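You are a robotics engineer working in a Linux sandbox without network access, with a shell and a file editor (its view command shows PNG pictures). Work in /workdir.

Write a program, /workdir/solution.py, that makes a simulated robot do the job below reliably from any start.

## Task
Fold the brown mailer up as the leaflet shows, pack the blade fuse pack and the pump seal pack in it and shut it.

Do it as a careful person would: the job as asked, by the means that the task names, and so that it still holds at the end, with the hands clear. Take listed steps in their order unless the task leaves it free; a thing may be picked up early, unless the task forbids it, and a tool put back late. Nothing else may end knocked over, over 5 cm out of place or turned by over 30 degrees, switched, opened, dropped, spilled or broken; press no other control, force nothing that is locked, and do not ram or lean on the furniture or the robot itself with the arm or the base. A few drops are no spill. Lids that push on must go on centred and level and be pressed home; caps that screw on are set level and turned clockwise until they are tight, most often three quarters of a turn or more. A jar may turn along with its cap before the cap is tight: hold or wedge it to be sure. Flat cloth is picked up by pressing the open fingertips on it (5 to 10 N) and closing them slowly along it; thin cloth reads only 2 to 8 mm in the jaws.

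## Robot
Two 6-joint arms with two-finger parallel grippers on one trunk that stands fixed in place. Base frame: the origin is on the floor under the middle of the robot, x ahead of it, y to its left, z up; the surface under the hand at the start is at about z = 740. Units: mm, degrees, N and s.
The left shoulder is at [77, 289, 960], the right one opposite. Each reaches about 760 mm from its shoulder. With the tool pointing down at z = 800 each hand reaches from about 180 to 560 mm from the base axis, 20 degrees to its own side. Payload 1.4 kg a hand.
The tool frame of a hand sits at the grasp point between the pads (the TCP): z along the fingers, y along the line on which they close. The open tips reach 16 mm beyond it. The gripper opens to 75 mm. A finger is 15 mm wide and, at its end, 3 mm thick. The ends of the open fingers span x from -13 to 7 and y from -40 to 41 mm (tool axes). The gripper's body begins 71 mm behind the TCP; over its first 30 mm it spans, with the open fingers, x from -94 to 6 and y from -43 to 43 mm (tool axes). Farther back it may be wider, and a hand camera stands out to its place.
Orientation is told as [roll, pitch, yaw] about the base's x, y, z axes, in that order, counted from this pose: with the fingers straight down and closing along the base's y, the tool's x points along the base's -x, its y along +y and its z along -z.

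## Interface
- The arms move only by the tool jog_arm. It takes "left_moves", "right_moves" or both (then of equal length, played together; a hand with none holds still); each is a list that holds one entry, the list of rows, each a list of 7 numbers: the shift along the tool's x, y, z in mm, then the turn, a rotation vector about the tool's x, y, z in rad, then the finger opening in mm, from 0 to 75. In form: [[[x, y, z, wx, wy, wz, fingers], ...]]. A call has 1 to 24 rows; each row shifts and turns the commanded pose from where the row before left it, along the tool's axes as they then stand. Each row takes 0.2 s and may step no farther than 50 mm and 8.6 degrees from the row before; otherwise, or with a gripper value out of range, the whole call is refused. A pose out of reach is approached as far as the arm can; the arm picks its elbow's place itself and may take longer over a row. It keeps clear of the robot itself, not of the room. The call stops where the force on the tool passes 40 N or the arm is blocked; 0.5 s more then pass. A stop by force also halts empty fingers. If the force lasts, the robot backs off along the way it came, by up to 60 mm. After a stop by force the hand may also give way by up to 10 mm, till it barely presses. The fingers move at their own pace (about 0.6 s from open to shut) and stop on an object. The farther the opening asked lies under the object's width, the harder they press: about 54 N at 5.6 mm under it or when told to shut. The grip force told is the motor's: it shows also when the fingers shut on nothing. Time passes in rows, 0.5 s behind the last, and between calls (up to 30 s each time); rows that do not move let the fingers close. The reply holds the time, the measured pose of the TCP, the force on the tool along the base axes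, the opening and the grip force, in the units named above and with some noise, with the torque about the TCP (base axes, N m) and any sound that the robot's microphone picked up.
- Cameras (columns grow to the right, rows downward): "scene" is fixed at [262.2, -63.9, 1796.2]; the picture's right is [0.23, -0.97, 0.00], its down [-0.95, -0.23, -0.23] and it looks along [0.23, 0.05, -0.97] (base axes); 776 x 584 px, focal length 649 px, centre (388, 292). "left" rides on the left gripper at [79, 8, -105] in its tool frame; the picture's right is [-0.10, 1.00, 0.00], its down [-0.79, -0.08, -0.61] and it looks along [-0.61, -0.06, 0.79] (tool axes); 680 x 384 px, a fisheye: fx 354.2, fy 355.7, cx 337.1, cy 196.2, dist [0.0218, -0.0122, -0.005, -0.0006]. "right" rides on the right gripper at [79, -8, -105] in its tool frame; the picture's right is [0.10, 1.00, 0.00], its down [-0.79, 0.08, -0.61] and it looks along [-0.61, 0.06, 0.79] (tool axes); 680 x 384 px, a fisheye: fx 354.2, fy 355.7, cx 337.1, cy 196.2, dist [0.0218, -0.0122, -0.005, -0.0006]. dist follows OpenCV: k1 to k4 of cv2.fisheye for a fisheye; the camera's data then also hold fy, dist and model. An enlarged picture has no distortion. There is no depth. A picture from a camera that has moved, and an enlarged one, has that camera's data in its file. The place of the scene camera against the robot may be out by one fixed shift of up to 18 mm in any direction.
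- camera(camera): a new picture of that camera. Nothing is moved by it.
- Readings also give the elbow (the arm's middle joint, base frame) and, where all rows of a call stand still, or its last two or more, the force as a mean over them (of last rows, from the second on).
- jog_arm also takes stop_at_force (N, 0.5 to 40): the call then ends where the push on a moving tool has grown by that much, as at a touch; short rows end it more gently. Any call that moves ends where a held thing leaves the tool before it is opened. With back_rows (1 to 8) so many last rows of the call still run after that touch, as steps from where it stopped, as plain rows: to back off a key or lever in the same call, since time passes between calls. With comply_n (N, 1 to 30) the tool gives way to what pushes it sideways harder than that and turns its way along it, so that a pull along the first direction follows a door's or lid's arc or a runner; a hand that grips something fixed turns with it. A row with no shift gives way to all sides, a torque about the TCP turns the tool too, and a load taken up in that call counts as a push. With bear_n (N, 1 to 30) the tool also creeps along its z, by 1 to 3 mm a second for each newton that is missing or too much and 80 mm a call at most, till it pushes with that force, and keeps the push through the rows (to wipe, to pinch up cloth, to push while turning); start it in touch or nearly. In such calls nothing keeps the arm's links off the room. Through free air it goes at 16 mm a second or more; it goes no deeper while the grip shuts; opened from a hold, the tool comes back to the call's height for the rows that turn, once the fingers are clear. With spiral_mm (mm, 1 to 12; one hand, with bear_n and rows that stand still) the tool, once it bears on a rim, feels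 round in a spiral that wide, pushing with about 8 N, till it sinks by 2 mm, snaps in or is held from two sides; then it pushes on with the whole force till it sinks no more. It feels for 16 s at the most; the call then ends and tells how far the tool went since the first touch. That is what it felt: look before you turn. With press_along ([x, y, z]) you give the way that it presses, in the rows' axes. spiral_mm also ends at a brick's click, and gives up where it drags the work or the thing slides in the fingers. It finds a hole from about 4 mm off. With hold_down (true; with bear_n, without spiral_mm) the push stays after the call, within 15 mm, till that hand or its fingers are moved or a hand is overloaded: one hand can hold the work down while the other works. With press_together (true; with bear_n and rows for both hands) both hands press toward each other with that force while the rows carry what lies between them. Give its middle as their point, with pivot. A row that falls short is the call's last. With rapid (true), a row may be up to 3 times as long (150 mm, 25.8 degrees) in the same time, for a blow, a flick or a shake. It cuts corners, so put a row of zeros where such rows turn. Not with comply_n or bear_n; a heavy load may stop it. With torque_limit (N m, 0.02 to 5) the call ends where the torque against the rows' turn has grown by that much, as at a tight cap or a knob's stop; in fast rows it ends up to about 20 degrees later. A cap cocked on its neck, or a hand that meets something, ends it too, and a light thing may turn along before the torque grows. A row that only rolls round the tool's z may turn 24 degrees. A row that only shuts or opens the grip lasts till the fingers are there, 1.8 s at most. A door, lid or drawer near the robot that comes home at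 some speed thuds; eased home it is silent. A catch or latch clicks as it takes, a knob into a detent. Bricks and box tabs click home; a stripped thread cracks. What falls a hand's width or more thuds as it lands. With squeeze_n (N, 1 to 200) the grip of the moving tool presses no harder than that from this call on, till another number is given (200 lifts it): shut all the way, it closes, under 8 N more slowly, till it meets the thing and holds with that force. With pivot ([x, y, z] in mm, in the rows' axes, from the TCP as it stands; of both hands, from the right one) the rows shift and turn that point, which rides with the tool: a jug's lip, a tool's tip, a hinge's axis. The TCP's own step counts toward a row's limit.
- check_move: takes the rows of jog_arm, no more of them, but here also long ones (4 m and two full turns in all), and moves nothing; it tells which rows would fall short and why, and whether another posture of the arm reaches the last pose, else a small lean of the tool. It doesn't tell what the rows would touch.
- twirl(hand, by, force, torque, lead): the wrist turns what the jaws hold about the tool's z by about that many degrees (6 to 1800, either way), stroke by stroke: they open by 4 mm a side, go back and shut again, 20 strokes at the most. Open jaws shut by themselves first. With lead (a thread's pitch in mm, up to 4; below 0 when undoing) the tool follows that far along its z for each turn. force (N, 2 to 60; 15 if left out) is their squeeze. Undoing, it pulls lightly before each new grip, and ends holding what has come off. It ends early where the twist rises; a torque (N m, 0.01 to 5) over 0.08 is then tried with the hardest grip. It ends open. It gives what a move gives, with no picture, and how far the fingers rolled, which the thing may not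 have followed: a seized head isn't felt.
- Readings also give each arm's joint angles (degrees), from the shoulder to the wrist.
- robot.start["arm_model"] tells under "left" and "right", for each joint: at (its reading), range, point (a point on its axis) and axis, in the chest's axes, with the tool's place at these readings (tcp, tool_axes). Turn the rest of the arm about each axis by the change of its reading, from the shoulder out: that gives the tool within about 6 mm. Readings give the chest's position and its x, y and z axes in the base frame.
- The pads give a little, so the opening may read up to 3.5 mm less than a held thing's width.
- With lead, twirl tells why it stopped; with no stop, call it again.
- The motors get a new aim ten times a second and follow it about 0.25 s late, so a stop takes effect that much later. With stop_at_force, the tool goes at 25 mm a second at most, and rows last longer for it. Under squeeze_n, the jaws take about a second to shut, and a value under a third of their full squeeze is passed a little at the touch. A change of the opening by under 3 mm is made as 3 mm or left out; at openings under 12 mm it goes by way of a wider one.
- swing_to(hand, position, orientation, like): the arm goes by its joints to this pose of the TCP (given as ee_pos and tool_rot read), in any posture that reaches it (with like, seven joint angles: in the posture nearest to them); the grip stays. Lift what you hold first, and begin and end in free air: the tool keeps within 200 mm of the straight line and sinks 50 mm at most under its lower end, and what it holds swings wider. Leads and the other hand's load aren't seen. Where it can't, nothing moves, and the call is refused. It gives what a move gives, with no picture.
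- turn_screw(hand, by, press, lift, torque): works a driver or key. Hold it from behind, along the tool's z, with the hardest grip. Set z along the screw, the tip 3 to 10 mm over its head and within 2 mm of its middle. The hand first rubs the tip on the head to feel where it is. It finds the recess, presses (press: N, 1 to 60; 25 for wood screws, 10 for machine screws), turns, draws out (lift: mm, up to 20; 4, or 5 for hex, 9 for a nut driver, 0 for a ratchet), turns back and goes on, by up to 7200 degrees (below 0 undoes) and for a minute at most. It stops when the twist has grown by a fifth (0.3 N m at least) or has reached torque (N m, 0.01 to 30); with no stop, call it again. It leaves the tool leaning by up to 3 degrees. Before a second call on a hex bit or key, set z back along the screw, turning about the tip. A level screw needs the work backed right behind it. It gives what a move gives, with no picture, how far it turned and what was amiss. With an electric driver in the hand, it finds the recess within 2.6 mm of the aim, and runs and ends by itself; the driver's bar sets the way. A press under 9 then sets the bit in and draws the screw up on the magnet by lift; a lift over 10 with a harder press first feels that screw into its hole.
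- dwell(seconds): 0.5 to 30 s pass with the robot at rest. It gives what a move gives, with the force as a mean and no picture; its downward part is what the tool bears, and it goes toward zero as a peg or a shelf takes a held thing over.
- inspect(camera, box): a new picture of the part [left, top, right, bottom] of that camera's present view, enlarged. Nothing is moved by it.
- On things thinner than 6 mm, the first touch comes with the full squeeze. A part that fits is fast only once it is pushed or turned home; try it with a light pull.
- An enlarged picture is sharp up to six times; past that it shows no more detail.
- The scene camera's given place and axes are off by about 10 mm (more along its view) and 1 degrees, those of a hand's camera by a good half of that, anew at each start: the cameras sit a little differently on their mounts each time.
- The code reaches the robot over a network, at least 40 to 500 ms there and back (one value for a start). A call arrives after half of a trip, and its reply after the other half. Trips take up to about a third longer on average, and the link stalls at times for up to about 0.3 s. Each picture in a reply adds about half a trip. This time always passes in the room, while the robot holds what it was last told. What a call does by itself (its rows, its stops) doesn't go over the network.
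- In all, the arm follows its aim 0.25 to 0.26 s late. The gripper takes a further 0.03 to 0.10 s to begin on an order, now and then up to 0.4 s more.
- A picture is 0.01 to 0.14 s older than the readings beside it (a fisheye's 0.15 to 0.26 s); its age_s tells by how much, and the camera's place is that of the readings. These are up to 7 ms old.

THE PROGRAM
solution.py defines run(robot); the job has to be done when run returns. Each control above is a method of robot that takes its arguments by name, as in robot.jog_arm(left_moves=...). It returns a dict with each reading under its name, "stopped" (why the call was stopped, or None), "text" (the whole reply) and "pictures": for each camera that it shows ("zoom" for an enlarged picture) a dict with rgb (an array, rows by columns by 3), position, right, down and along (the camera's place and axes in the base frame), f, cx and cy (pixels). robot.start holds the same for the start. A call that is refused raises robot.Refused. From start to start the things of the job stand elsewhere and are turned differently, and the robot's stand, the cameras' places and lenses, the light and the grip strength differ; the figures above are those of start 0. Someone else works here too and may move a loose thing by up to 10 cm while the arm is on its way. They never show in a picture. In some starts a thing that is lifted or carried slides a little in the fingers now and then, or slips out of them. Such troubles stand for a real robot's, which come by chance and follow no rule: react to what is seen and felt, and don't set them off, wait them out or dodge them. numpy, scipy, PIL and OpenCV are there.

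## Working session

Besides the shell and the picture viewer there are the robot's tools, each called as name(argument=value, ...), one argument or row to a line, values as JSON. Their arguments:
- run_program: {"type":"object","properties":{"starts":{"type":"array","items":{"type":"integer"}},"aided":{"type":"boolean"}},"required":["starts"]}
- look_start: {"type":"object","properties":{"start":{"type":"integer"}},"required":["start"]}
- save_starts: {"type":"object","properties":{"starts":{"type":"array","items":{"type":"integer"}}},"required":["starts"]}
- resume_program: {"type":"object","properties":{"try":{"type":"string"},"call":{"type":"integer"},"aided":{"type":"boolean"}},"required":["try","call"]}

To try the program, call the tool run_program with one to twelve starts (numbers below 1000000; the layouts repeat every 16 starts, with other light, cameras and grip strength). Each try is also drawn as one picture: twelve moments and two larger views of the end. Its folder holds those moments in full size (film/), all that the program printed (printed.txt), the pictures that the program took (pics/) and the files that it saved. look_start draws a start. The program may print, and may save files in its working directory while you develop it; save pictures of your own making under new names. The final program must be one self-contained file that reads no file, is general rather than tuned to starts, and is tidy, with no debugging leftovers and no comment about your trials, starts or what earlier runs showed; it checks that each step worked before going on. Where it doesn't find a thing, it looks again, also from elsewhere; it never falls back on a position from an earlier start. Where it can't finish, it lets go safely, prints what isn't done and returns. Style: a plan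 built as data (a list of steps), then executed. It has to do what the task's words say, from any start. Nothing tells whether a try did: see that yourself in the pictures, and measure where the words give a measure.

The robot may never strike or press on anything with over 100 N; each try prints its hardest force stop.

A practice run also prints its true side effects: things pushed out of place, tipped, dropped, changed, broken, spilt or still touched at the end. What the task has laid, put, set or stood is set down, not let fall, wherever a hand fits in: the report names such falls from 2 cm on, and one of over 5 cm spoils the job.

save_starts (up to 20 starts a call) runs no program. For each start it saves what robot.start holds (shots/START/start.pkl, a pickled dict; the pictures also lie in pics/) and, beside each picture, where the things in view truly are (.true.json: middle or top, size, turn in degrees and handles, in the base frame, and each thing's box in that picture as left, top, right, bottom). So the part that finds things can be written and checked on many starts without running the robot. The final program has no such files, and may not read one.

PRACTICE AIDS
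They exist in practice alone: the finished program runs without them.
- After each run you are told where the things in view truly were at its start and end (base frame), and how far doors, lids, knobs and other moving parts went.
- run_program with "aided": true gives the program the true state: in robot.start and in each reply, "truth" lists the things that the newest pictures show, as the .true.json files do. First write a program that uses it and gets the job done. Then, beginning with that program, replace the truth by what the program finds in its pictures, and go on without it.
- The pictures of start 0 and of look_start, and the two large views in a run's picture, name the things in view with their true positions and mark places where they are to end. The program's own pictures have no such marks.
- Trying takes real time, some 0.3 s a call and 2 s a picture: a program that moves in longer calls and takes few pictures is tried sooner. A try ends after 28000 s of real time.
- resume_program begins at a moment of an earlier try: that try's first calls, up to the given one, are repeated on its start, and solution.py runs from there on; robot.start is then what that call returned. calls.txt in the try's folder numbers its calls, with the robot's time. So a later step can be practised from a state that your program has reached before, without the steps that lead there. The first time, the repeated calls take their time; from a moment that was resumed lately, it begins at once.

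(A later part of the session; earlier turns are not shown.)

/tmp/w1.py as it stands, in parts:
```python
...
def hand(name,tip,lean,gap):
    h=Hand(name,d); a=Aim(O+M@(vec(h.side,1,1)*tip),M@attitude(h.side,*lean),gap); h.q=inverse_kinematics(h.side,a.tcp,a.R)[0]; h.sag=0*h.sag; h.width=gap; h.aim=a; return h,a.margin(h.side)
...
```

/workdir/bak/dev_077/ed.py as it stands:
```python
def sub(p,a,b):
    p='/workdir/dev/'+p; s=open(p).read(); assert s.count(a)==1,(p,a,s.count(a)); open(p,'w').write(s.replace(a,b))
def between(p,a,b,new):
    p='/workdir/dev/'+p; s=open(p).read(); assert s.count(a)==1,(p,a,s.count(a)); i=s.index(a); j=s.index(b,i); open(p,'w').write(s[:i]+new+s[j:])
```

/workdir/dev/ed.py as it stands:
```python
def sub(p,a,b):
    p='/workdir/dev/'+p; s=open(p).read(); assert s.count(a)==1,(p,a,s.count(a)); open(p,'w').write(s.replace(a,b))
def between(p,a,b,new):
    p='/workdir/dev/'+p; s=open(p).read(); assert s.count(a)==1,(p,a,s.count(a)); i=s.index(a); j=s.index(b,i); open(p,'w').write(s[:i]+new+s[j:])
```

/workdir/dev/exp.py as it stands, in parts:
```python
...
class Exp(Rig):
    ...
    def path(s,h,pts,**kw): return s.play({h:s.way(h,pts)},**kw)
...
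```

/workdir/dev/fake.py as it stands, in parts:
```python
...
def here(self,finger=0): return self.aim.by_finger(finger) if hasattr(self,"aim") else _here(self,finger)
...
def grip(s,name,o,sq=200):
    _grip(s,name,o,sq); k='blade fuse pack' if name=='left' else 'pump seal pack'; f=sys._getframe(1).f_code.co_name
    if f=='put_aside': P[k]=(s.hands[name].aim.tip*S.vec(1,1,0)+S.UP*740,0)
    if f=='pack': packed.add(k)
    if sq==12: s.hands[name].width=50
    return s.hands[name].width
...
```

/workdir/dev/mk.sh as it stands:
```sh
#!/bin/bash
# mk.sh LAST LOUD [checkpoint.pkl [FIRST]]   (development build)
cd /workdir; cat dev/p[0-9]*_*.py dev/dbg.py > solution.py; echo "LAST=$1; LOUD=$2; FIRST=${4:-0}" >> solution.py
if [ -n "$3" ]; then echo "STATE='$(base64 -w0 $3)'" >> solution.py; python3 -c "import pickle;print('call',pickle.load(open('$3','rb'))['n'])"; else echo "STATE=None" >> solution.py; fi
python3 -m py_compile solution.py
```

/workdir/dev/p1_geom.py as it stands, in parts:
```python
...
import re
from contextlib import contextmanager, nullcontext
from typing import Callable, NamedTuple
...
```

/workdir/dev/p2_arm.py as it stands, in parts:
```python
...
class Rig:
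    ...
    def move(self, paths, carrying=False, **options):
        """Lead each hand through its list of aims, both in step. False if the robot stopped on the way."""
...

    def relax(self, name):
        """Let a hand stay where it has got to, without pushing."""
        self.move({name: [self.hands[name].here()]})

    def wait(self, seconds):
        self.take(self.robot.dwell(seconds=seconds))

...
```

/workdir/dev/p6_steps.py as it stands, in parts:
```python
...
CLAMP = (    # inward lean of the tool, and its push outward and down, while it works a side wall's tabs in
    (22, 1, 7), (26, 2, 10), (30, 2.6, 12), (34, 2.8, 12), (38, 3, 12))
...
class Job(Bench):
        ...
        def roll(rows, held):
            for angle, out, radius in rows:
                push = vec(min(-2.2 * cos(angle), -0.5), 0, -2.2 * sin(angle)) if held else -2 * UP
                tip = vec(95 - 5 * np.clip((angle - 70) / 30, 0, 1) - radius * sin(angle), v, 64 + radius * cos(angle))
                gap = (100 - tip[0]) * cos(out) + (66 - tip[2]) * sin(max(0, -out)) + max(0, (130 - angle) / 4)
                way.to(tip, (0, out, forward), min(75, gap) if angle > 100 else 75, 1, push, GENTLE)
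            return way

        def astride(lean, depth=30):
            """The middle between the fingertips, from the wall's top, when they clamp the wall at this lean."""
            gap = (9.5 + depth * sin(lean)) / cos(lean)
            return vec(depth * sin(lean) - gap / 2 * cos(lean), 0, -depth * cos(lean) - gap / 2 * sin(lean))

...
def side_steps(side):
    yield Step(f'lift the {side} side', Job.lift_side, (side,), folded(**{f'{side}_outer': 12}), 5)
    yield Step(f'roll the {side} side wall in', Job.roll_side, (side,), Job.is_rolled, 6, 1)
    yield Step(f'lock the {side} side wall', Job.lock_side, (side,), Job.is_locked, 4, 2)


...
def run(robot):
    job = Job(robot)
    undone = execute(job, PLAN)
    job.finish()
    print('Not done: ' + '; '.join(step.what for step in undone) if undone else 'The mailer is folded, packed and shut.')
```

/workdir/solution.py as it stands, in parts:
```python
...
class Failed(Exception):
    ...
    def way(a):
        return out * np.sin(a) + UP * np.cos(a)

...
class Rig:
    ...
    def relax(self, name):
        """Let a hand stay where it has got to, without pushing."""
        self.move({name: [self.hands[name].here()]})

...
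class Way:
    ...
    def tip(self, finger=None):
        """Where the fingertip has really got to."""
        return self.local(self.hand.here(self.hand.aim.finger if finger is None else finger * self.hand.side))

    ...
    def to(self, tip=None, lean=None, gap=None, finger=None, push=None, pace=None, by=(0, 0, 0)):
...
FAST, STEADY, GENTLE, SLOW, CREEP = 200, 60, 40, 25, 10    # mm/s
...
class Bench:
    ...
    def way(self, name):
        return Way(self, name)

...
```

```bash
cd /workdir; sed -n 1,150p dev/p2_arm.py
```

```text
# ---------------------------------------------------------------- the arms

LIMITS = np.array([[-148, 173], [-88, 118], [2, 175], [-88, 88], [2, 178], [-118, 118]], float)
UPPER_ARM, FOREARM, WRIST_LINK, ELBOW_BEND = 264.0, 252.2, 74.0, np.radians(13.75)
WRIST = vec(-44, 0, -166)
STIFFNESS = np.radians([80, 80, 80, 10, 10, 10])    # N m per degree
FRICTION = vec(0.33, 1.25, 0.85, 0.9, 0.65, 0.6)    # degrees by which a moving joint trails its command
DROOP = vec(0, -0.08, -0.2, 0.05, 0, 0)
SAG = vec(0, 0.06, 0.1, 0.25, 0.3, 0)               # degrees per N m that the readings do not show
SLACK = vec(0.2, 0.04, 0, 0.02, 0.08, 0.07)
ROW_TIME = 0.2
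CHEST = 170, 875                                    # the robot's chest fills what is behind this x and under this z
HULL = np.array([(0, 0, 16)] + [(x, y, z) for x, half, z in ((6, 60, -50), (-94, 45, -60), (100, 22, -98), (100, 22, -125),
                                                             (-44, 35, -170)) for y in (-half, half)], float)


def forward_kinematics(side, q):
    """TCP, tool axes, and each joint's axis and a point on it."""
    q1, q2, q3, q4, q5, q6 = np.radians(q)
    out = vec(np.cos(q1), side * np.sin(q1), 0)
    across = vec(-out[1], out[0], 0)

    def way(a):
        return out * np.sin(a) + UP * np.cos(a)

    foot = vec(60, -300 * side, 960)
    shoulder = foot + 20 * out
    elbow = shoulder + UPPER_ARM * way(q2)
    knuckle = elbow + FOREARM * way(q2 + q3 - ELBOW_BEND)
    link, normal = way(q2 + q3 + q4), way(q2 + q3 + q4 - np.pi / 2)
    wrist = knuckle + WRIST_LINK * link
    z = link * np.sin(q5) + side * across * np.cos(q5)
    x = -normal * np.cos(q6) - side * np.cross(z, normal) * np.sin(q6)
    R = np.c_[x, np.cross(z, x), z]
    axes = np.array([side * UP, across, across, across, -side * normal, side * z])
    return wrist - R @ WRIST, R, axes, np.array([foot, shoulder, elbow, knuckle, wrist, wrist])


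def inverse_kinematics(side, p, R):
    """Joint angles, and their least margin to a limit in degrees (below zero: out of reach)."""
    v = p + R @ WRIST - vec(60, -300 * side, 960)
    out = unit([v[0], v[1], 0])
    z = R[:, 2]
    a = np.arctan2(z @ out, z[2]) % (2 * np.pi)
    link, normal = out * np.sin(a) + UP * np.cos(a), UP * np.sin(a) - out * np.cos(a)
    q5 = np.arctan2(z @ link, side * z @ np.cross(UP, out))
    q6 = np.arctan2(-side * R[:, 0] @ np.cross(z, normal), -R[:, 0] @ normal)
    w = v - 20 * out - WRIST_LINK * link
    reach = np.hypot(w @ out, w[2])
    bend = np.arccos(np.clip((reach ** 2 - UPPER_ARM ** 2 - FOREARM ** 2) / (2 * UPPER_ARM * FOREARM), -1, 1))
    q2 = np.arctan2(w @ out, w[2]) % (2 * np.pi)
    q2 -= np.arctan2(FOREARM * np.sin(bend), UPPER_ARM + FOREARM * np.cos(bend))
    q3 = bend + ELBOW_BEND
    q = np.degrees([side * np.arctan2(v[1], v[0]), q2, q3, a - q2 - q3, q5, q6])
    return q, min((q - LIMITS[:, 0]).min(), (LIMITS[:, 1] - q).min(), (505 - reach) / 2)


def levers(side, q, point):
    """Joint torques in N m for each newton along the base's axes at a point of the tool."""
    p, R, axes, origins = forward_kinematics(side, q)
    return np.cross(axes, (p + R @ point - origins) / 1000)


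def weight_torques(side, q):
    p, R, axes, at = forward_kinematics(side, q)
    masses = ((1.2, (at[1] + at[2]) / 2, 2), (1.0, (at[2] + at[3]) / 2, 3), (0.45, at[3], 3), (0.4, at[4], 4),
              (0.75, p + R @ vec(-44, 0, -90), 6))
    torques = np.zeros(6)
    for mass, centre, joints in masses:
        torques[:joints] -= 9.81 * mass * np.cross(axes, (centre - at) / 1000)[:joints, 2]
    return torques


def arm_balls(shoulder, elbow, knuckle, wrist):
    """Rows of centre and radius of balls that cover the arm; its forearm is cranked, and a motor stands out at its wrist."""
    across = unit(np.cross(UP, knuckle - shoulder))
    crank = knuckle + rot(ELBOW_BEND * across) @ (elbow - knuckle) * np.cos(ELBOW_BEND)
    motor = np.cross(unit(wrist - knuckle), across)
    links = ((shoulder, elbow, 50), (elbow, crank, 58), (crank, (2 * crank + knuckle) / 3, 58), (crank, knuckle, 48),
             (knuckle, wrist, 52), (wrist, wrist + 64 * motor, 46))
    return [(*point, radius) for a, b, radius in links for point in np.linspace(a, b, int(np.linalg.norm(b - a) / 35) + 2)]


class Aim:
    """Where a fingertip is to be in the base frame, and the force it is to exert there.
    finger: -1 or 1 for the tip on that side of the tool's y, 0 for the middle between the tips."""

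    def __init__(self, tip, R, gap, finger=0, push=(0, 0, 0), pace=150.0):
        self.tip, self.R, self.gap, self.finger, self.pace = np.array(tip, float), R, gap, finger, pace
        self.push = np.array(push, float)

    @property
    def point(self):
        return vec(1, self.finger * self.gap / 2, 16)

    @property
    def tcp(self):
        return self.tip - self.R @ self.point

    def margin(self, side):
        """How freely the arm takes this pose: below zero it meets a joint's limit or the robot's chest."""
        hull = self.tcp + HULL @ self.R.T
        clear = np.maximum(hull[:, 0] - CHEST[0], hull[:, 2] - CHEST[1]).min()
        q, slack = inverse_kinematics(side, self.tcp, self.R)
        return min(slack, q[4] - 12, clear / 3)

    def by_finger(self, finger):
        shift = self.R[:, 1] * (finger - self.finger) * self.gap / 2
        return Aim(self.tip + shift, self.R, self.gap, finger, self.push, self.pace)

    def rows_to(self, goal):
        start = self.by_finger(goal.finger)
        step = goal.pace * ROW_TIME
        turn = np.linalg.norm(rotvec(start.R.T @ goal.R))
        load = np.linalg.norm((goal.push - start.push) * vec(1, 1, 0.3))
        return int(np.ceil(max(1, np.linalg.norm(goal.tip - start.tip) / step, turn / min(0.13, step / 70), load / 1.2,
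                               abs(goal.gap - start.gap) / 20 * abs(goal.finger))))

    def toward(self, goal, rows):
        start = self.by_finger(goal.finger)
        turn = rotvec(start.R.T @ goal.R)
        for t in np.arange(1, rows + 1) / rows:
            yield Aim(start.tip + t * (goal.tip - start.tip), start.R @ rot(t * turn),
                      start.gap + t * (goal.gap - start.gap), goal.finger,
                      start.push + t * (goal.push - start.push), goal.pace)


class Hand:
    """One arm, with what is known of the difference between its readings and its true pose."""

    def __init__(self, name, reply):
        self.name, self.side = name, SIDE[name]
        self.offset, self.sag, self.slack, self.heading = np.zeros(6), SAG, SLACK, np.zeros(6)
        self.read(reply)
        self.opening = float(min(75, self.width))
        self.command, self.aim = self.reading, Aim(*self.reading, self.opening)
        self.aim = self.here()
        place, axes = camera_pose(reply['pictures'][name])
        p, R = self.reading
        self.lens = self.mount = R.T @ (place - p), rot(rotvec(R.T @ axes))

    def read(self, reply):
        R = Rotation.from_euler('xyz', reply[self.name + '_tool_rot'], degrees=True).as_matrix()
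        self.reading = np.array(reply[self.name + '_ee_pos'], float), R @ np.diag([-1.0, 1, -1])
        self.q = inverse_kinematics(self.side, *self.reading)[0]
        self.width = reply[self.name + '_finger_gap']

    def flex(self, q, heading, load=0.0):
        return self.offset + self.sag * (weight_torques(self.side, q) - load) - self.slack * heading
```

```bash
cd /workdir; for s in 4 7; do echo == $s; awk '/^19 roll the right/{c++} c==1' runs/077_start$s/log.txt | grep -v '!!' | sed -n 10,26p | cut -c1-150; done; for s in 4 7 3 10 14; do echo $s; grep -h 'calib\|arm error\|tip error' runs/077_start$s/log.txt | head -8 | cut -c1-200; done; sed -n 60,140p dev/dbg.py | cut -c1-240
```

```text
== 4
      .337 roll_side r[49 -23 59] e[6 -1 -5] p[0.2 0.2 -3 ] g75 | tR=70 iR=37 | 370 -4 -88
      .338 roll_side r[43 -22 49] e[0 -0 -2] p[-0.4 0.3 -2.4] g63 | tR=72 iR=42 eBR=97 | 370 -4 -88
      .339 roll_side r[46 -22 40] e[-3 0 -0] p[-0.4 0.4 -2 ] g54 | iR=54 eBR=92 | 370 -4 -88
      .340 roll_side r[55 -21 31] e[-2 1 0] p[-0.1 0.3 -1.6] g44 | tR=70 iR=69 | 370 -4 -88
      .341 roll_side r[56 -21 30] e[0 -1 -1] p[0 0 -2] g44 |  | 370 -4 -88
      .342 let_go l[57 -58 48] e[3 1 -0] p[-0 0 0] g3 | oR=89 iR=74 eBR=90 | 369 -1 -88
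      .344 let_go l[171 -60 134] e[1 10 4] p[-0 0 0] g36 | F=85 | 368 -3 -87
      .345 roll_side r[66 -27 20] e[-4 -5 -4] p[0 0 -2] g44 | eFR=90 B=81 tR=64 iR=93 | 367 -2 -88
      .346 roll_side r[72 -27 19] e[-3 -5 -3] p[0 0 -2] g38 | oR=90 iR=99 eBR=92 | 367 -2 -88
  >>#347 stopped in row 5 (right hand): the held thing left the tool; the commanded pose is now the measured one
      .350 roll_side r[109 -27 33] e[-3 -2 -4] p[0 0 -2] g23 | iR=116 eBR=90 | 371 -3 -90
      .353 roll_side r[91 -24 29] e[-5 1 -3] p[1 0 -7] g20 | tR=61 iR=119 | 375 3 -90
      .354 roll_side r[90 -25 29] e[-7 -0 -3] p[2  0 -10] g23 |  | 376 5 -91
      .355 roll_side r[91 -25 28] e[-7 -1 -3] p[2.6  0 -12 ] g26 |  | 376 6 -91
      .356 roll_side r[90 -25 28] e[-9 -1 -3] p[2.8  0 -12 ] g29 | tR=63 iR=117 | 376 6 -92
      .357 roll_side r[90 -26 27] e[-10 -1 -2] p[3 -0 -12] g32 |  | 377 7 -93
      .358 relax |  | 381 13 -93 tilt1
== 7
      .321 roll_side r[47 -21 63] e[4 1 -1] p[-0.1 0.1 -3 ] g75 | tR=65 iR=36 | 382 2 -86 tilt1
      .322 roll_side r[42 -23 51] e[-0 -1 -0] p[-0.5 -0 -2.8] g63 | oR=89 tR=75 iR=38 | 382 2 -86 tilt1
      .323 roll_side r[47 -22 41] e[-1 -0 1] p[-0.5 0.1 -2.6] g54 | tR=77 iR=47 | 382 2 -86
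      .324 roll_side r[58 -21 31] e[1 1 -0] p[-0.4 0.1 -2.3] g44 | tR=75 iR=64 | 382 2 -86
      .325 roll_side r[58 -21 30] e[0 -0 -0] p[0 0 -2] g43 |  | 382 2 -86
      .326 let_go l[52 -56 44] e[-4 4 4] p[-0 0 0] g2 | F=89 eBR=90 | 381 2 -86
      .328 let_go l[170 -58 134] e[-0 12 4] p[-0 0 0] g36 | eFL=86 eFR=92 F=86 | 381 1 -86
      .329 roll_side r[63 -24 21] e[-7 -2 -3] p[0 0 -2] g44 | iR=79 eBR=92 B=82 | 378 6 -87
      .330 roll_side r[71 -25 21] e[-4 -3 -2] p[0 0 -2] g38 | iR=88 | 379 5 -87
  >>#331 stopped in row 5 (right hand): the held thing left the tool; the commanded pose is now the measured one
      .334 roll_side r[109 -26 34] e[-3 -1 -3] p[0 0 -2] g23 | eFR=90 tR=69 iR=110 eBR=90 | 381 4 -88
      .337 roll_side r[93 -25 30] e[-3 -1 -1] p[1 0 -7] g21 | tR=66 iR=114 | 383 8 -89
      .338 roll_side r[93 -26 29] e[-4 -2 -1] p[2  0 -10] g23 |  | 383 9 -89
      .339 roll_side r[93 -26 29] e[-5 -2 -1] p[2.6 -0 -12 ] g26 |  | 383 10 -90
      .340 roll_side r[94 -26 29] e[-5 -2 -1] p[2.8 -0 -12 ] g30 | tR=69 iR=111 | 383 10 -90
      .341 roll_side r[92 -27 28] e[-7 -2 -0] p[3 -0 -12] g34 |  | 384 12 -91
      .342 relax |  | 386 15 -91 tilt2
4
4 calibrate the arms there call 91 t=157
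7
4 calibrate the arms there call 68 t=104
3
4 calibrate the arms there call 97 t=169
10
4 calibrate the arms there call 99 t=151
14
4 calibrate the arms there call 91 t=157
        return Aim(p + R @ vec(1, 0, 16), R, a.gap)
    for k in range(max(map(len, paths.values()))):
        A = {n: (paths[n][min(k, len(paths[n]) - 1)] if n in paths else rig.hands[n].aim) for n in SIDE}
        for tag, B in (('', A), ('cmd', {n: cmd(n, a) for n, a in A.items()})):
            C = {n: cloud(a) for n, a in B.items()}
            for n in paths:
                a = B[n]; q, m = inverse_kinematics(SIDE[n], a.tcp, a.R); P, L = C[n]
                if m < 3 or not 12 < q[4] < 165: note(n + ' ik', m, f'{tag} wp{k} q={q}')
                h = np.maximum(P[:, 0] - 163, P[:, 2] - 865); i = h.argmin()
                if h[i] < 6: note(n + ' chest', h[i], f'{tag} wp{k} {L[i]}')
                h = np.where(L == 'tip', 99, P[:, 2] - TABLE - (L != 'finger') * 4); i = h.argmin()
                if h[i] < 1 and not tag: note(n + ' table', h[i], f'wp{k} {L[i]}')
            d, j = cKDTree(C['left'][0]).query(C['right'][0]); d = d - 22 * (np.isin(C['right'][1], ('cam', 'stalk')) | np.isin(C['left'][1][j], ('cam', 'stalk'))); i = d.argmin()
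            if d[i] < 14: note('hands', d[i], f"{tag} wp{k} R {C['right'][1][i]} L {C['left'][1][j[i]]}")
            if not tag and _JOB and globals().get('FAKE'):
                for n in paths:
                    a = B[n]; ax, at = forward_kinematics(SIDE[n], inverse_kinematics(SIDE[n], a.tcp, a.R)[0])[2:]; o = -SIDE[n] * ax[4]; e1 = ax[3]; e2 = np.cross(o, e1)
                    mot = np.array([at[4] + o * d + r * (cos(t) * e1 + sin(t) * e2) for d in (35, 55, 78, 100) for t in range(0, 360, 20) for r in (16, 33)])
                    keep = ~np.isin(C[n][1], ('tip', 'finger')); P = np.r_[C[n][0][keep], mot]; L = np.r_[C[n][1][keep], ['motor'] * len(mot)]; sh = _JOB[0].shape
                    for j, name in enumerate(NAMES):
                        Q = (P - sh.t[j]) @ sh.R[j]; near = np.flatnonzero(np.abs(Q[:, 2] - 1.35) < 14)
                        for i in near:
                            e = max(0, -cv2.pointPolygonTest(np.float32(PANELS[name][3]), (float(Q[i, 0]), float(Q[i, 1])), True)); d = np.hypot(e, Q[i, 2] - 1.35) - 1.35
                            if d < 10: note(f'{n} {L[i]} vs {name}', d, f'wp{k}')
                    if mot[:, 2].min() < TABLE + 25: note(n + ' motor table', mot[:, 2].min() - TABLE, f'wp{k}')
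            K = {}
            for n, a in B.items():
                ax, at = forward_kinematics(SIDE[n], inverse_kinematics(SIDE[n], a.tcp, a.R)[0])[2:]; o = -SIDE[n] * ax[4]
                K[n] = np.r_[np.linspace(at[2], at[3], 14), np.linspace(at[3], at[4], 4), np.linspace(at[4], at[4] + 80 * o, 5), np.linspace(at[3], at[4] + 80 * o, 5)]
            d = min(cKDTree(K['left']).query(K['right'])[0].min() - 76, *(cKDTree(K[n]).query(C[OTHER[n]][0])[0].min() - 38 for n in SIDE))
            if d < ARMS: note('arms', d, f'{tag} wp{k}')
    for k, (v, txt) in worst.items(): log(f'  !! {sys._getframe(4).f_code.co_name}:{sys._getframe(4).f_lineno} {k} {v:.0f} {txt}', globals().get('FAKE'))
_move = Rig.move
def _checked(s, paths, **o):
    check_aims(s, paths); return _move(s, paths, **o)
Rig.move = _checked

HOLDS['floor'] = ((25, 6, 0), (90, 35, 12), 28, 105)
def save(J, k):
    S = J.rig.robot; d = {a: v for a, v in J.__dict__.items() if a != 'rig'}; d['shape'] = (J.shape.origin, J.shape.yaw, J.shape.angles)
    pickle.dump(dict(job=d, n=S.n, T=S.T, ang=S.ang, k=k, scene0={**S.start['pictures']['scene'], 'rgb': S.start['pictures']['scene']['rgb'].shape},
                     hands={n: {**h.__dict__, 'aim': h.aim.__dict__} for n, h in J.rig.hands.items()}), open(f'ck_{k:02d}.pkl', 'wb'))
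def restore(robot):
    d = pickle.loads(base64.b64decode(STATE)); J = Job.__new__(Job); J.__dict__.update(d['job']); J.shape = Shape(*J.shape)
    J.rig = Rig.__new__(Rig); J.rig.clicks = 0; J.__dict__.setdefault('locked', set()); J.__dict__.setdefault('loose', set()); S = J.rig.robot = Spy(robot, d['n']); J.rig.hands = {}
    S.T = {**d['T'], **S.T}; S.ang = {**d['ang'], **S.ang}; S.start = {'pictures': {'scene': {**d['scene0'], 'rgb': np.zeros(d['scene0']['rgb'], 'u1')}}}
    for n, v in d['hands'].items():
        h = J.rig.hands[n] = Hand.__new__(Hand); h.__dict__.update(v); h.aim = Aim(**v['aim'])
    return J, FIRST or d['k']
_FIT = []; _LAST = {}
_view = Bench.view
def view(J, camera, enlarged=False):
    v = _view(J, camera, enlarged); v.cam, v.seen = camera, set(J.rig.robot.seen); return v
Bench.view = view
_support = View.support
def support(v, shape):
    r = _support(v, shape); _FIT.append(r); return r
View.support = support
def pack_view(c, v): return dict(cam=c, png=cv2.imencode('.png', v.picture['rgb'])[1], meta={k: x for k, x in v.picture.items() if k != 'rgb'}, place=v.place, axes=v.axes, balls=v.balls)
_measure = Bench.measure
def measure(J, views, expected):
    if globals().get('FAKE'):
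        J.shape = Shape(J.shape.origin, J.shape.yaw, {**J.shape.angles, **expected}); return 99
    S = J.rig.robot; b = J.shape; lead = _measure(J, views, expected); ok = lead is not None; s = J.shape; m = S.T.get('brown mailer')
    fd = np.sum(_FIT[-len(views):], 0); del _FIT[:]; _SEEN = set().union(*[v.seen for v in views])
    pickle.dump(dict(views=[pack_view(v.cam, v) for v in views], before=(b.origin, b.yaw, b.angles), after=(s.origin, s.yaw, s.angles), expected=expected, ok=ok, lead=lead, locked=set(J.locked), ang=dict(S.ang), seen=set(_SEEN), T=dict(S.T)
    out = ''
    for n in NAMES[1:]:
        t = S.ang.get(n) if n in _SEEN else None; a = s.angles[n]
        if n in expected or abs(a - _LAST.get(n, 0)) > 4 or t is not None and abs(t - a) > 5: out += f' {short(n)}={a:.0f}' + (f'({t:.0f})' if t is not None and abs(t - a) > 2 else ''); _LAST[n] = a
    line = f"{'' if ok else 'BAD '}{s.origin[0]:.0f},{s.origin[1]:.0f},{s.yaw:.0f}" + (f" d{s.origin[0] - m['centre'][0]:.0f},{s.origin[1] - m['centre'][1]:.0f},{s.yaw - m['yaw']:.0f}" + (f" tilt{m['tilt']}" if m['tilt'] else '') if m else 
    log(f'   #{S.n} {line}', not ok); _ROW.append(out.strip()); return lead
Bench.measure = measure
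_ROW = []
def log(line, loud=False):
    open('log.txt', 'a').write(line + '\n')
    if loud or LOUD: print(line)
_calibrate = calibrate
def calibrate(hands, views, *a):
    r = _calibrate(hands, views, *a); log(f'   cal {[len(v) for v in views.values()]} {r[2]:.2f}'); return r
_run = Bench.run
```

```bash
cd /workdir; cp dev/p6_steps.py bak/p6_079.py; python3 - <<'E'
import sys; sys.path.insert(0,'dev')
from ed import *
between('p6_steps.py',"            # Till one side is locked","            self.rig.relax(name)\n            self.rig.grip(name, 60)",'''            self.run(roll([(160, -22, 44)], False))
            self.run(way.to(finger=-1).to(gap=24, pace=SLOW).to().to().to().to().to(), squeeze_n=30)
            self.rig.grip(name, 0, 14)
            top = way.tip() - astride(22)
            for lean, outward, down, squeeze in CLAMP * 2:
                if not self.rig.clicks:
                    way.to(top + astride(lean, 24), (0, -lean, forward), push=(outward, 0, -down), pace=SLOW)
                    self.run(way.to(), squeeze_n=squeeze)
''')
between('p6_steps.py',"CLAMP = (","SET_TIME =",'''CLAMP = (    # inward lean of the tool, its push outward and down, and its squeeze, while it works a side wall's tabs in
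    (2, 0, 4, 9), (2, 0, 8, 35), (8, 2, 12, 35), (14, 3, 12, 35), (20, 3.5, 12, 35), (26, 3.5, 12, 35))
''')
E
dev/mk.sh 20 0 runs/077_start4/ck_19.pkl; sed -i 's/Job.is_rolled, 6, 1/Job.is_rolled, 1, 1/' solution.py;  python3 dev/fake.py 4 2>&1 | grep -v 'body vs' | tail -20 | cut -c1-200; sed -n 141,175p dev/dbg.py | cut -c1-260
```

```text
call 327
steps 19  t=39
def traced(J, paths, **o):
    r = _checked(J, paths, **o); f = sys._getframe(1)
    while f.f_code.co_name in ('run', 'follow', 'carry'): f = f.f_back
    job = f.f_locals.get('self'); S = J.robot; out = ''
    if isinstance(job, Bench):
        for n in paths:
            w = job.way(n); out += f' {n[0]}{w.tip().round()} e{(w.tip() - w.local(w.hand.aim)).round()} p{w.flip * (w.M.T @ w.hand.aim.push)} g{w.hand.width:.0f}'.replace('. ', ' ').replace('.]', ']').replace('  ', ' ').replace('[ ', '[')
    ch = ' '.join(f'{short(n)}={a:.0f}' for n, a in S.ang.items() if abs(a - _TR.get(n, 0)) > 1.5); _TR.update({n: a for n, a in S.ang.items() if abs(a - _TR.get(n, 0)) > 1.5}); m = S.T.get('brown mailer')
    open('log.txt', 'a').write(f"      .{S.n} {f.f_code.co_name}{'' if r else ' STOP'}{out} | {ch} | {'%.0f %.0f %.0f' % (*m['centre'][:2], m['yaw']) if m else ''}{' tilt%s' % m['tilt'] if m and m['tilt'] else ''}\n"); return r
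_TR = {}
Rig.move = traced
class Enough(Exception): pass
LAYOUTS = [(402,-40),(437,-188),(451,-157),(467,-24),(360,-90),(414,-7),(321,-76),(473,-67),(468,72),(486,45),(333,-35),(297,18),(423,-52),(287,-42),(311,-129),(413,-31)]
FAULTS = {}; _FAULT = set()
_grip0 = Rig.grip
def _grip(s, name, opening, squeeze=200):
    r = _grip0(s, name, opening, squeeze)
    if sys._getframe(1).f_code.co_name == 'roll_side' and f'clamp {name}' in _FAULT:
        s.clicks = int(opening == 0)
        if opening: _FAULT.discard(f'clamp {name}'); log('   FAULT clamp skipped', True)
    return r
if not globals().get('FAKE'): Rig.grip = _grip
def run(robot):
    J, first = restore(robot) if STATE and robot.start['time'] > 5 else (Job(Spy(robot)), 0); S = J.rig.robot; summary = []; _JOB.append(J); plan = []; saved = set(); count = {}
    if not first and 'brown mailer' in S.T: _FAULT.update(FAULTS.get(int(np.argmin(np.linalg.norm(np.array(LAYOUTS) - S.T['brown mailer']['centre'][:2], axis=1))), ()))
    _FAULT.update(globals().get('FAULT', ()))
    def wrap(k, step):
        def act(J, *a):
            count[k] = count.get(k, 0) + 1
            if k >= LAST: save(J, k); raise Enough
            if k not in saved: save(J, k); saved.add(k)
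            summary.append(k); log(f'{k} {step.what} call {S.n} t={S.time:.0f}'); del _ROW[:]; J.count = count[k]
            return step.action(J, *a)
        def done(J, *a):
            return True if k < first and not summary else step.done(J, *a)
```

resume_program(
  try="077_start4",
  call=327,
  aided=true,
)

```text
start 4: the program ran to its end; ended at 814 s after 44 calls; force stops 0; side effects: none; picture: runs/080_start4/film.png
truly, at the start (base frame, mm): brown mailer middle [360.0, -90.0, 741.0], turned -75.0 degrees; blade fuse pack middle [350.0, 284.0, 749.0], turned -24.0 degrees; brown mailer inside top [363.0, -89.0, 743.0], turned -75.0 degrees; pump seal pack middle [403.0, -410.0, 749.0], turned -88.0 degrees; brown mailer left inner wall middle [308.0, 103.0, 741.0], turned to 0.0 degrees (shut 90.0, open 0.0); brown mailer left wall top middle [317.0, 69.0, 741.0], turned to 0.0 degrees (shut 90.0, open 0.0); brown mailer left outer wall middle [326.0, 36.0, 741.0], turned to -0.0 degrees (shut 90.0, open 0.0); brown mailer left back ear middle [412.0, 48.0, 741.0], turned to 0.0 degrees (shut 90.0, open 0.0); brown mailer left front ear middle [245.0, 4.0, 741.0], turned to -0.0 degrees (shut 90.0, open 0.0); brown mailer right front ear middle [307.0, -228.0, 741.0], turned to -0.0 degrees (shut 90.0, open 0.0); brown mailer left lid wing middle [500.0, 62.0, 741.0], turned to 0.0 degrees (shut 90.0, open 0.0); brown mailer front wall middle [275.0, -112.0, 741.0], turned to 0.0 degrees (shut 90.0, open 0.0); brown mailer back wall middle [445.0, -67.0, 741.0], turned to -0.0 degrees (shut 90.0, open 0.0); brown mailer right outer wall middle [393.0, -215.0, 741.0], turned to -0.0 degrees (shut 90.0, open 0.0); brown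 mailer right wall top middle [402.0, -249.0, 741.0], turned to 0.0 degrees (shut 90.0, open 0.0); brown mailer right inner wall middle [411.0, -282.0, 741.0], turned to 0.0 degrees (shut 90.0, open 0.0)
truly, at the end (base frame, mm): brown mailer middle [371.0, 32.0, 741.0], turned -91.0 degrees; blade fuse pack middle [473.0, 381.0, 749.0], turned 0.0 degrees; brown mailer inside top [375.0, 32.0, 743.0], turned -91.0 degrees; pump seal pack middle [403.0, -410.0, 749.0], turned -88.0 degrees; brown mailer left lid wing middle [434.0, 141.0, 860.0], turned to 0.3 degrees (shut 90.0, open 0.0); brown mailer tuck flap middle [434.0, 31.0, 942.0], turned to -0.0 degrees (shut 90.0, open 0.0); brown mailer right lid wing middle [430.0, -79.0, 860.0], turned to 1.4 degrees (shut 90.0, open 0.0); brown mailer left front ear middle [338.0, 127.0, 773.0], turned to 89.6 degrees (shut 90.0, open 0.0); brown mailer left inner wall middle [373.0, 231.0, 742.0], turned to 0.2 degrees (shut 90.0, open 0.0); brown mailer left back ear middle [406.0, 124.0, 773.0], turned to 95.2 degrees (shut 90.0, open 0.0); brown mailer left wall top middle [373.0, 197.0, 742.0], turned to -0.2 degrees (shut 90.0, open 0.0); brown mailer left outer wall middle [373.0, 162.0, 742.0], turned to 0.4 degrees (shut 90.0, open 0.0); brown mailer lid middle [433.0, 31.0, 859.0], turned to 3.6 degrees (shut 90.0, open 0.0); brown mailer right wall top middle [369.0, -63.0, 806.0], turned to 70.4 degrees (shut 90.0, open 0.0); brown mailer right front ear middle [336.0, -63.0, 773.0], turned to 89.5 degrees (shut 90.0, open 0.0); brown mailer right outer wall middle [369.0, -67.0, 773.0], turned to 89.9 degrees (shut 90.0, open 0.0)
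truly, parts that move: brown mailer left inner wall turns from 90 (shut) to 0 (open) degrees: 0 at the start, 0 to 0.2 on the way, 0.2 at the end; brown mailer left wall top turns from 90 (shut) to 0 (open) degrees: 0 at the start, -0.2 to 0 on the way, -0.2 at the end; brown mailer left outer wall turns from 90 (shut) to 0 (open) degrees: -0 at the start, -0 to 3.1 on the way, 0.4 at the end; brown mailer left back ear turns from 90 (shut) to 0 (open) degrees: 0 at the start, 0 to 95.5 on the way, 95.2 at the end; brown mailer left front ear turns from 90 (shut) to 0 (open) degrees: -0 at the start, -0 to 89.9 on the way, 89.6 at the end; brown mailer right front ear turns from 90 (shut) to 0 (open) degrees: -0 at the start, -0 to 91.1 on the way, 89.5 at the end; brown mailer left lid wing turns from 90 (shut) to 0 (open) degrees: 0 at the start, 0 to 0.3 on the way, 0.3 at the end; brown mailer front wall turns from 90 (shut) to 0 (open) degrees: 0 at the start, 0 to 89.2 on the way, 86 at the end
steps 19  t=812
```

```bash
cd /workdir; cut -c1-200 runs/080_start4/log.txt | sed -n 10,150p
```

```text
      .337 roll_side r[48 -23 58] e[6 -1 -6] p[0.3 0.6 -2.9] g75 | tR=70 iR=36 eBR=96 | 370 -4 -88
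      .338 roll_side r[43 -21 50] e[0 1 -1] p[-0.2 0.7 -2.3] g63 | tR=72 iR=41 | 370 -4 -88
      .339 roll_side r[46 -20 40] e[-2 2 0] p[-0.2 0.6 -2 ] g54 | iR=53 eBR=93 | 370 -4 -88
      .340 roll_side r[55 -18 32] e[-2 4 1] p[-0  0.5 -1.7] g44 | tR=69 iR=70 | 370 -4 -88
      .341 roll_side r[56 -18 31] e[0 -0 -1] p[0 0 -2] g43 |  | 370 -4 -88
      .342 let_go l[56 -58 48] e[3 1 -0] p[-0 0 0] g3 | oR=88 iR=71 eBR=89 | 369 -1 -88
      .344 let_go l[171 -60 134] e[1 10 4] p[-0 0 0] g36 | F=85 | 369 -2 -88
      .345 roll_side r[62 -24 20] e[-8 -2 -4] p[0 0 -2] g43 | B=80 oR=90 iR=87 eBR=92 | 365 0 -89
      .346 roll_side r[71 -26 20] e[-4 -4 -3] p[0 0 -2] g38 | iR=96 | 365 -3 -89
  >>#347 stopped in row 6 (right hand): the held thing left the tool; the commanded pose is now the measured one
      .350 roll_side r[109 -26 33] e[-3 -1 -4] p[0 0 -2] g23 | tR=65 iR=114 eBR=90 | 367 -3 -90
      .353 roll_side r[96 -31 32] e[4 -7 -5] p[0 0 -4] g9 | tR=61 iR=119 | 358 -7 -88 tilt1
      .354 roll_side r[94 -31 32] e[2 -6 -5] p[0 0 -8] g8 |  | 358 -5 -88 tilt1
      .355 roll_side r[86 -28 29] e[-7 -3 -7] p[2  0 -12] g10 | tR=64 iR=116 | 363 6 -88
      .356 roll_side r[79 -27 29] e[-16 -2 -7] p[3 -0 -12] g12 | B=82 tR=70 iR=110 | 366 13 -89
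      .357 roll_side r[80 -27 29] e[-16 -2 -6] p[3.5  0 -12 ] g16 | tR=74 iR=107 | 366 14 -90
      .358 roll_side r[81 -28 30] e[-16 -3 -5] p[3.5  0 -12 ] g20 | tR=76 iR=104 | 366 14 -90
      .359 roll_side r[97 -33 30] e[5 -9 -7] p[0 0 -4] g9 | tR=62 iR=117 | 357 -8 -87 tilt1
      .360 roll_side r[96 -33 31] e[4 -8 -7] p[0 0 -8] g8 |  | 357 -7 -87 tilt1
      .361 roll_side r[88 -32 26] e[-6 -7 -10] p[2  0 -12] g10 | tR=66 iR=113 | 360 4 -88
      .362 roll_side r[78 -29 27] e[-17 -4 -9] p[3 -0 -12] g12 | tR=72 iR=108 | 364 14 -89
      .363 roll_side r[73 -28 26] e[-23 -3 -9] p[3.5  0 -12 ] g15 | tR=78 iR=102 | 367 20 -90
  >>#364 heard: click, click
      .364 roll_side r[74 -30 27] e[-23 -5 -8] p[3.5  0 -12 ] g20 | tR=80 iR=100 | 366 21 -91
      .365 relax | oL=3 tR=72 iR=109 | 370 29 -91 tilt3
      .367 roll_side r[56 -22 121] e[2 1 3] p[0 0 0] g60 | oL=0 eFR=90 B=86 | 371 32 -91
      .368 see l[232 -23 231] e[1 -1 -2] p[-0 0 0] g36 r[228 -45 238] e[0 1 5] p[0 0 0] g60 |  | 371 32 -91
   #371 369,31,-91 d-2,-1,0 q413/429 v3 L22 F=87 B=84 lid=5 eFL=88 eBL=96 eFR=90 eBR=94 oR=89 tR=75(70) iR=101
```

```bash
cd /workdir; grep -n 'relax' dev/p*.py; python3 - <<'E'
import sys; sys.path.insert(0,'dev')
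from ed import *
sub('p6_steps.py',"            self.rig.grip(name, 0, 14)\n            top = way.tip() - astride(22)\n","            top = way.tip(0) - astride(22)\n")
sub('p6_steps.py',"way.to(top + astride(lean, 24), (0, -lean, forward), push=(outward, 0, -down), pace=SLOW)","way.to(top + astride(lean, 26), (0, -lean, forward), 0, 0, (outward, 0, -down), SLOW)")
sub('p6_steps.py',"CLAMP * 2","CLAMP * 3")
sub('p6_steps.py',"self.rig.relax(name)","self.rig.move({name: [way.hand.here()]}, squeeze_n=5)")
between('p6_steps.py',"    (2, 0, 4, 9)","SET_TIME =",'''    (2, 0, 4, 6), (2, 0, 8, 40), (9, 2.5, 12, 40), (15, 4.5, 12, 40), (21, 5.5, 12, 40), (27, 5.5, 12, 40))
''')
between('p2_arm.py',"    def relax(","    def wait(","")
sub('p1_geom.py',"contextmanager, nullcontext","contextmanager")
E
dev/mk.sh 24 0 runs/077_start4/ck_19.pkl; sed -i 's/Job.is_rolled, 6, 1/Job.is_rolled, 2, 1/' solution.py;  python3 dev/fake.py 4 2>&1 | grep -v 'body vs' | tail -20 | cut -c1-200; sed -n '/def roll_side/,/def is_locked/p' dev/p6_steps.py
```

```text
dev/p2_arm.py:300:    def relax(self, name):
dev/p6_steps.py:387:            self.rig.relax(name)
call 327
steps 19 20 21 22 23  t=144
    def roll_side(self, name):
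        """Raise a side wall, roll its inner half over the ears and work its tabs into the slots."""
        v, forward = -22, 21

        def roll(rows, held):
            for angle, out, radius in rows:
                push = vec(min(-2.2 * cos(angle), -0.5), 0, -2.2 * sin(angle)) if held else -2 * UP
                tip = vec(95 - 5 * np.clip((angle - 70) / 30, 0, 1) - radius * sin(angle), v, 64 + radius * cos(angle))
                gap = (100 - tip[0]) * cos(out) + (66 - tip[2]) * sin(max(0, -out)) + max(0, (130 - angle) / 4)
                way.to(tip, (0, out, forward), min(75, gap) if angle > 100 else 75, 1, push, GENTLE)
            return way

        def astride(lean, depth=30):
            """The middle between the fingertips, from the wall's top, when they clamp the wall at this lean."""
            gap = (9.5 + depth * sin(lean)) / cos(lean)
            return vec(depth * sin(lean) - gap / 2 * cos(lean), 0, -depth * cos(lean) - gap / 2 * sin(lean))

        if self.stands(name):
            way, rolled = self.way(name), True
            way.to((160, v, 130), (0, 0, forward), 48, 1, NONE, FAST).to((72, v, 90), (0, -10, forward))
            self.run(way.to((72, v, 35), pace=STEADY))
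        else:
            self.hold(OTHER[name], 'front wall')
            way = self.way(name)
            start = self.raise_side(way, v, forward)
            rolled = self.follow(roll([row for row in ROLL if row[0] > start], True))
            self.run(way.to(way.tip(), push=-2 * UP))
            self.let_go()
            if rolled:
                self.run(roll(((145, -10, 46), (153, -18, 45)), False))
        self.rig.clicks = 0
        self.loose.discard(name)
        if rolled:
            self.run(roll([(160, -22, 44)], False))
            self.run(way.to(finger=-1).to(gap=24, pace=SLOW).to().to().to().to().to(), squeeze_n=30)
            top = way.tip(0) - astride(22)
            for lean, outward, down, squeeze in CLAMP * 3:
                if not self.rig.clicks:
                    way.to(top + astride(lean, 26), (0, -lean, forward), 0, 0, (outward, 0, -down), SLOW)
                    self.run(way.to(), squeeze_n=squeeze)
            self.rig.move({name: [way.hand.here()]}, squeeze_n=5)
            self.rig.grip(name, 60)
        else:
            reached = np.degrees(np.arctan2(92 - way.tip()[0], way.tip()[2] - 64))
            self.run(roll([row for row in ROLL[::-1] if 45 < row[0] < reached], False))
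        self.run(way.to(way.tip(), push=NONE).to(by=(-8, 0, 30), pace=STEADY).to(by=UP * 50, lean=(0, 0, forward)))
        self.see({f'{name} outer': 90, f'{name} inner': 102, f'{name} top': 78})

    def is_locked(self, name):
```

```bash
cd /workdir; python3 - <<'E'
import sys; sys.path.insert(0,'dev')
from ed import *
sub('p6_steps.py',"            top = way.tip(0) - astride(22)\n","            self.rig.grip(name, 0, 6)\n            top = way.tip() - astride(22)\n")
sub('p6_steps.py',"(0, -lean, forward), 0, 0, (outward, 0, -down), SLOW)","(0, -lean, forward), push=(outward, 0, -down), pace=SLOW)")
E
dev/mk.sh 24 0 runs/077_start4/ck_19.pkl; sed -i 's/Job.is_rolled, 6, 1/Job.is_rolled, 2, 1/' solution.py
```

```text
call 327
```

resume_program(
  try="077_start4",
  call=327,
  aided=true,
)

```text
start 4: the program ran to its end; ended at 957 s after 123 calls; force stops 0; side effects: none; picture: runs/081_start4/film.png
truly, at the start (base frame, mm): brown mailer middle [360.0, -90.0, 741.0], turned -75.0 degrees; blade fuse pack middle [350.0, 284.0, 749.0], turned -24.0 degrees; brown mailer inside top [363.0, -89.0, 743.0], turned -75.0 degrees; pump seal pack middle [403.0, -410.0, 749.0], turned -88.0 degrees; brown mailer left inner wall middle [308.0, 103.0, 741.0], turned to 0.0 degrees (shut 90.0, open 0.0); brown mailer left wall top middle [317.0, 69.0, 741.0], turned to 0.0 degrees (shut 90.0, open 0.0); brown mailer left outer wall middle [326.0, 36.0, 741.0], turned to -0.0 degrees (shut 90.0, open 0.0); brown mailer left back ear middle [412.0, 48.0, 741.0], turned to 0.0 degrees (shut 90.0, open 0.0); brown mailer left front ear middle [245.0, 4.0, 741.0], turned to -0.0 degrees (shut 90.0, open 0.0); brown mailer right front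 ear middle [307.0, -228.0, 741.0], turned to -0.0 degrees (shut 90.0, open 0.0); brown mailer left lid wing middle [500.0, 62.0, 741.0], turned to 0.0 degrees (shut 90.0, open 0.0); brown mailer front wall middle [275.0, -112.0, 741.0], turned to 0.0 degrees (shut 90.0, open 0.0); brown mailer back wall middle [445.0, -67.0, 741.0], turned to -0.0 degrees (shut 90.0, open 0.0); brown mailer right outer wall middle [393.0, -215.0, 741.0], turned to -0.0 degrees (shut 90.0, open 0.0); brown mailer right wall top middle [402.0, -249.0, 741.0], turned to 0.0 degrees (shut 90.0, open 0.0); brown mailer right inner wall middle [411.0, -282.0, 741.0], turned to 0.0 degrees (shut 90.0, open 0.0)
truly, at the end (base frame, mm): brown mailer middle [380.0, -37.0, 741.0], turned -90.0 degrees; blade fuse pack middle [473.0, 381.0, 749.0], turned 0.0 degrees; brown mailer inside top [384.0, -37.0, 743.0], turned -90.0 degrees; pump seal pack middle [403.0, -410.0, 749.0], turned -88.0 degrees; brown mailer right lid wing middle [433.0, -147.0, 860.0], turned to 1.3 degrees (shut 90.0, open 0.0); brown mailer left lid wing middle [434.0, 73.0, 860.0], turned to 0.3 degrees (shut 90.0, open 0.0); brown mailer right wall top middle [379.0, -132.0, 805.0], turned to 88.0 degrees (shut 90.0, open 0.0); brown mailer tuck flap middle [430.0, -37.0, 942.0], turned to 0.0 degrees (shut 90.0, open 0.0); brown mailer right front ear middle [348.0, -132.0, 771.0], turned to 89.5 degrees (shut 90.0, open 0.0); brown mailer left wall top middle [380.0, 58.0, 805.0], turned to 88.3 degrees (shut 90.0, open 0.0); brown mailer right outer wall middle [379.0, -135.0, 773.0], turned to 89.6 degrees (shut 90.0, open 0.0); brown mailer right inner wall middle [379.0, -128.0, 774.0], turned to 91.3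 degrees (shut 90.0, open 0.0); brown mailer lid middle [434.0, -37.0, 859.0], turned to 3.4 degrees (shut 90.0, open 0.0); brown mailer left outer wall middle [380.0, 62.0, 773.0], turned to 89.6 degrees (shut 90.0, open 0.0); brown mailer left inner wall middle [380.0, 55.0, 774.0], turned to 91.2 degrees (shut 90.0, open 0.0); brown mailer front wall middle [323.0, -37.0, 773.0], turned to 90.7 degrees (shut 90.0, open 0.0)
truly, parts that move: brown mailer left inner wall turns from 90 (shut) to 0 (open) degrees: 0 at the start, 0 to 108.8 on the way, 91.2 at the end; brown mailer left wall top turns from 90 (shut) to 0 (open) degrees: 0 at the start, -0.2 to 99 on the way, 88.3 at the end; brown mailer left outer wall turns from 90 (shut) to 0 (open) degrees: -0 at the start, -0 to 90.4 on the way, 89.6 at the end; brown mailer left back ear turns from 90 (shut) to 0 (open) degrees: 0 at the start, 0 to 95.5 on the way, 89.6 at the end; brown mailer left front ear turns from 90 (shut) to 0 (open) degrees: -0 at the start, -0 to 91.8 on the way, 89.5 at the end; brown mailer right front ear turns from 90 (shut) to 0 (open) degrees: -0 at the start, -0 to 91.1 on the way, 89.5 at the end; brown mailer left lid wing turns from 90 (shut) to 0 (open) degrees: 0 at the start, 0 to 0.3 on the way, 0.3 at the end; brown mailer front wall turns from 90 (shut) to 0 (open) degrees: 0 at the start, 0 to 91.1 on the way, 90.7 at the end
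steps 19 20 21 22 23  t=953
```

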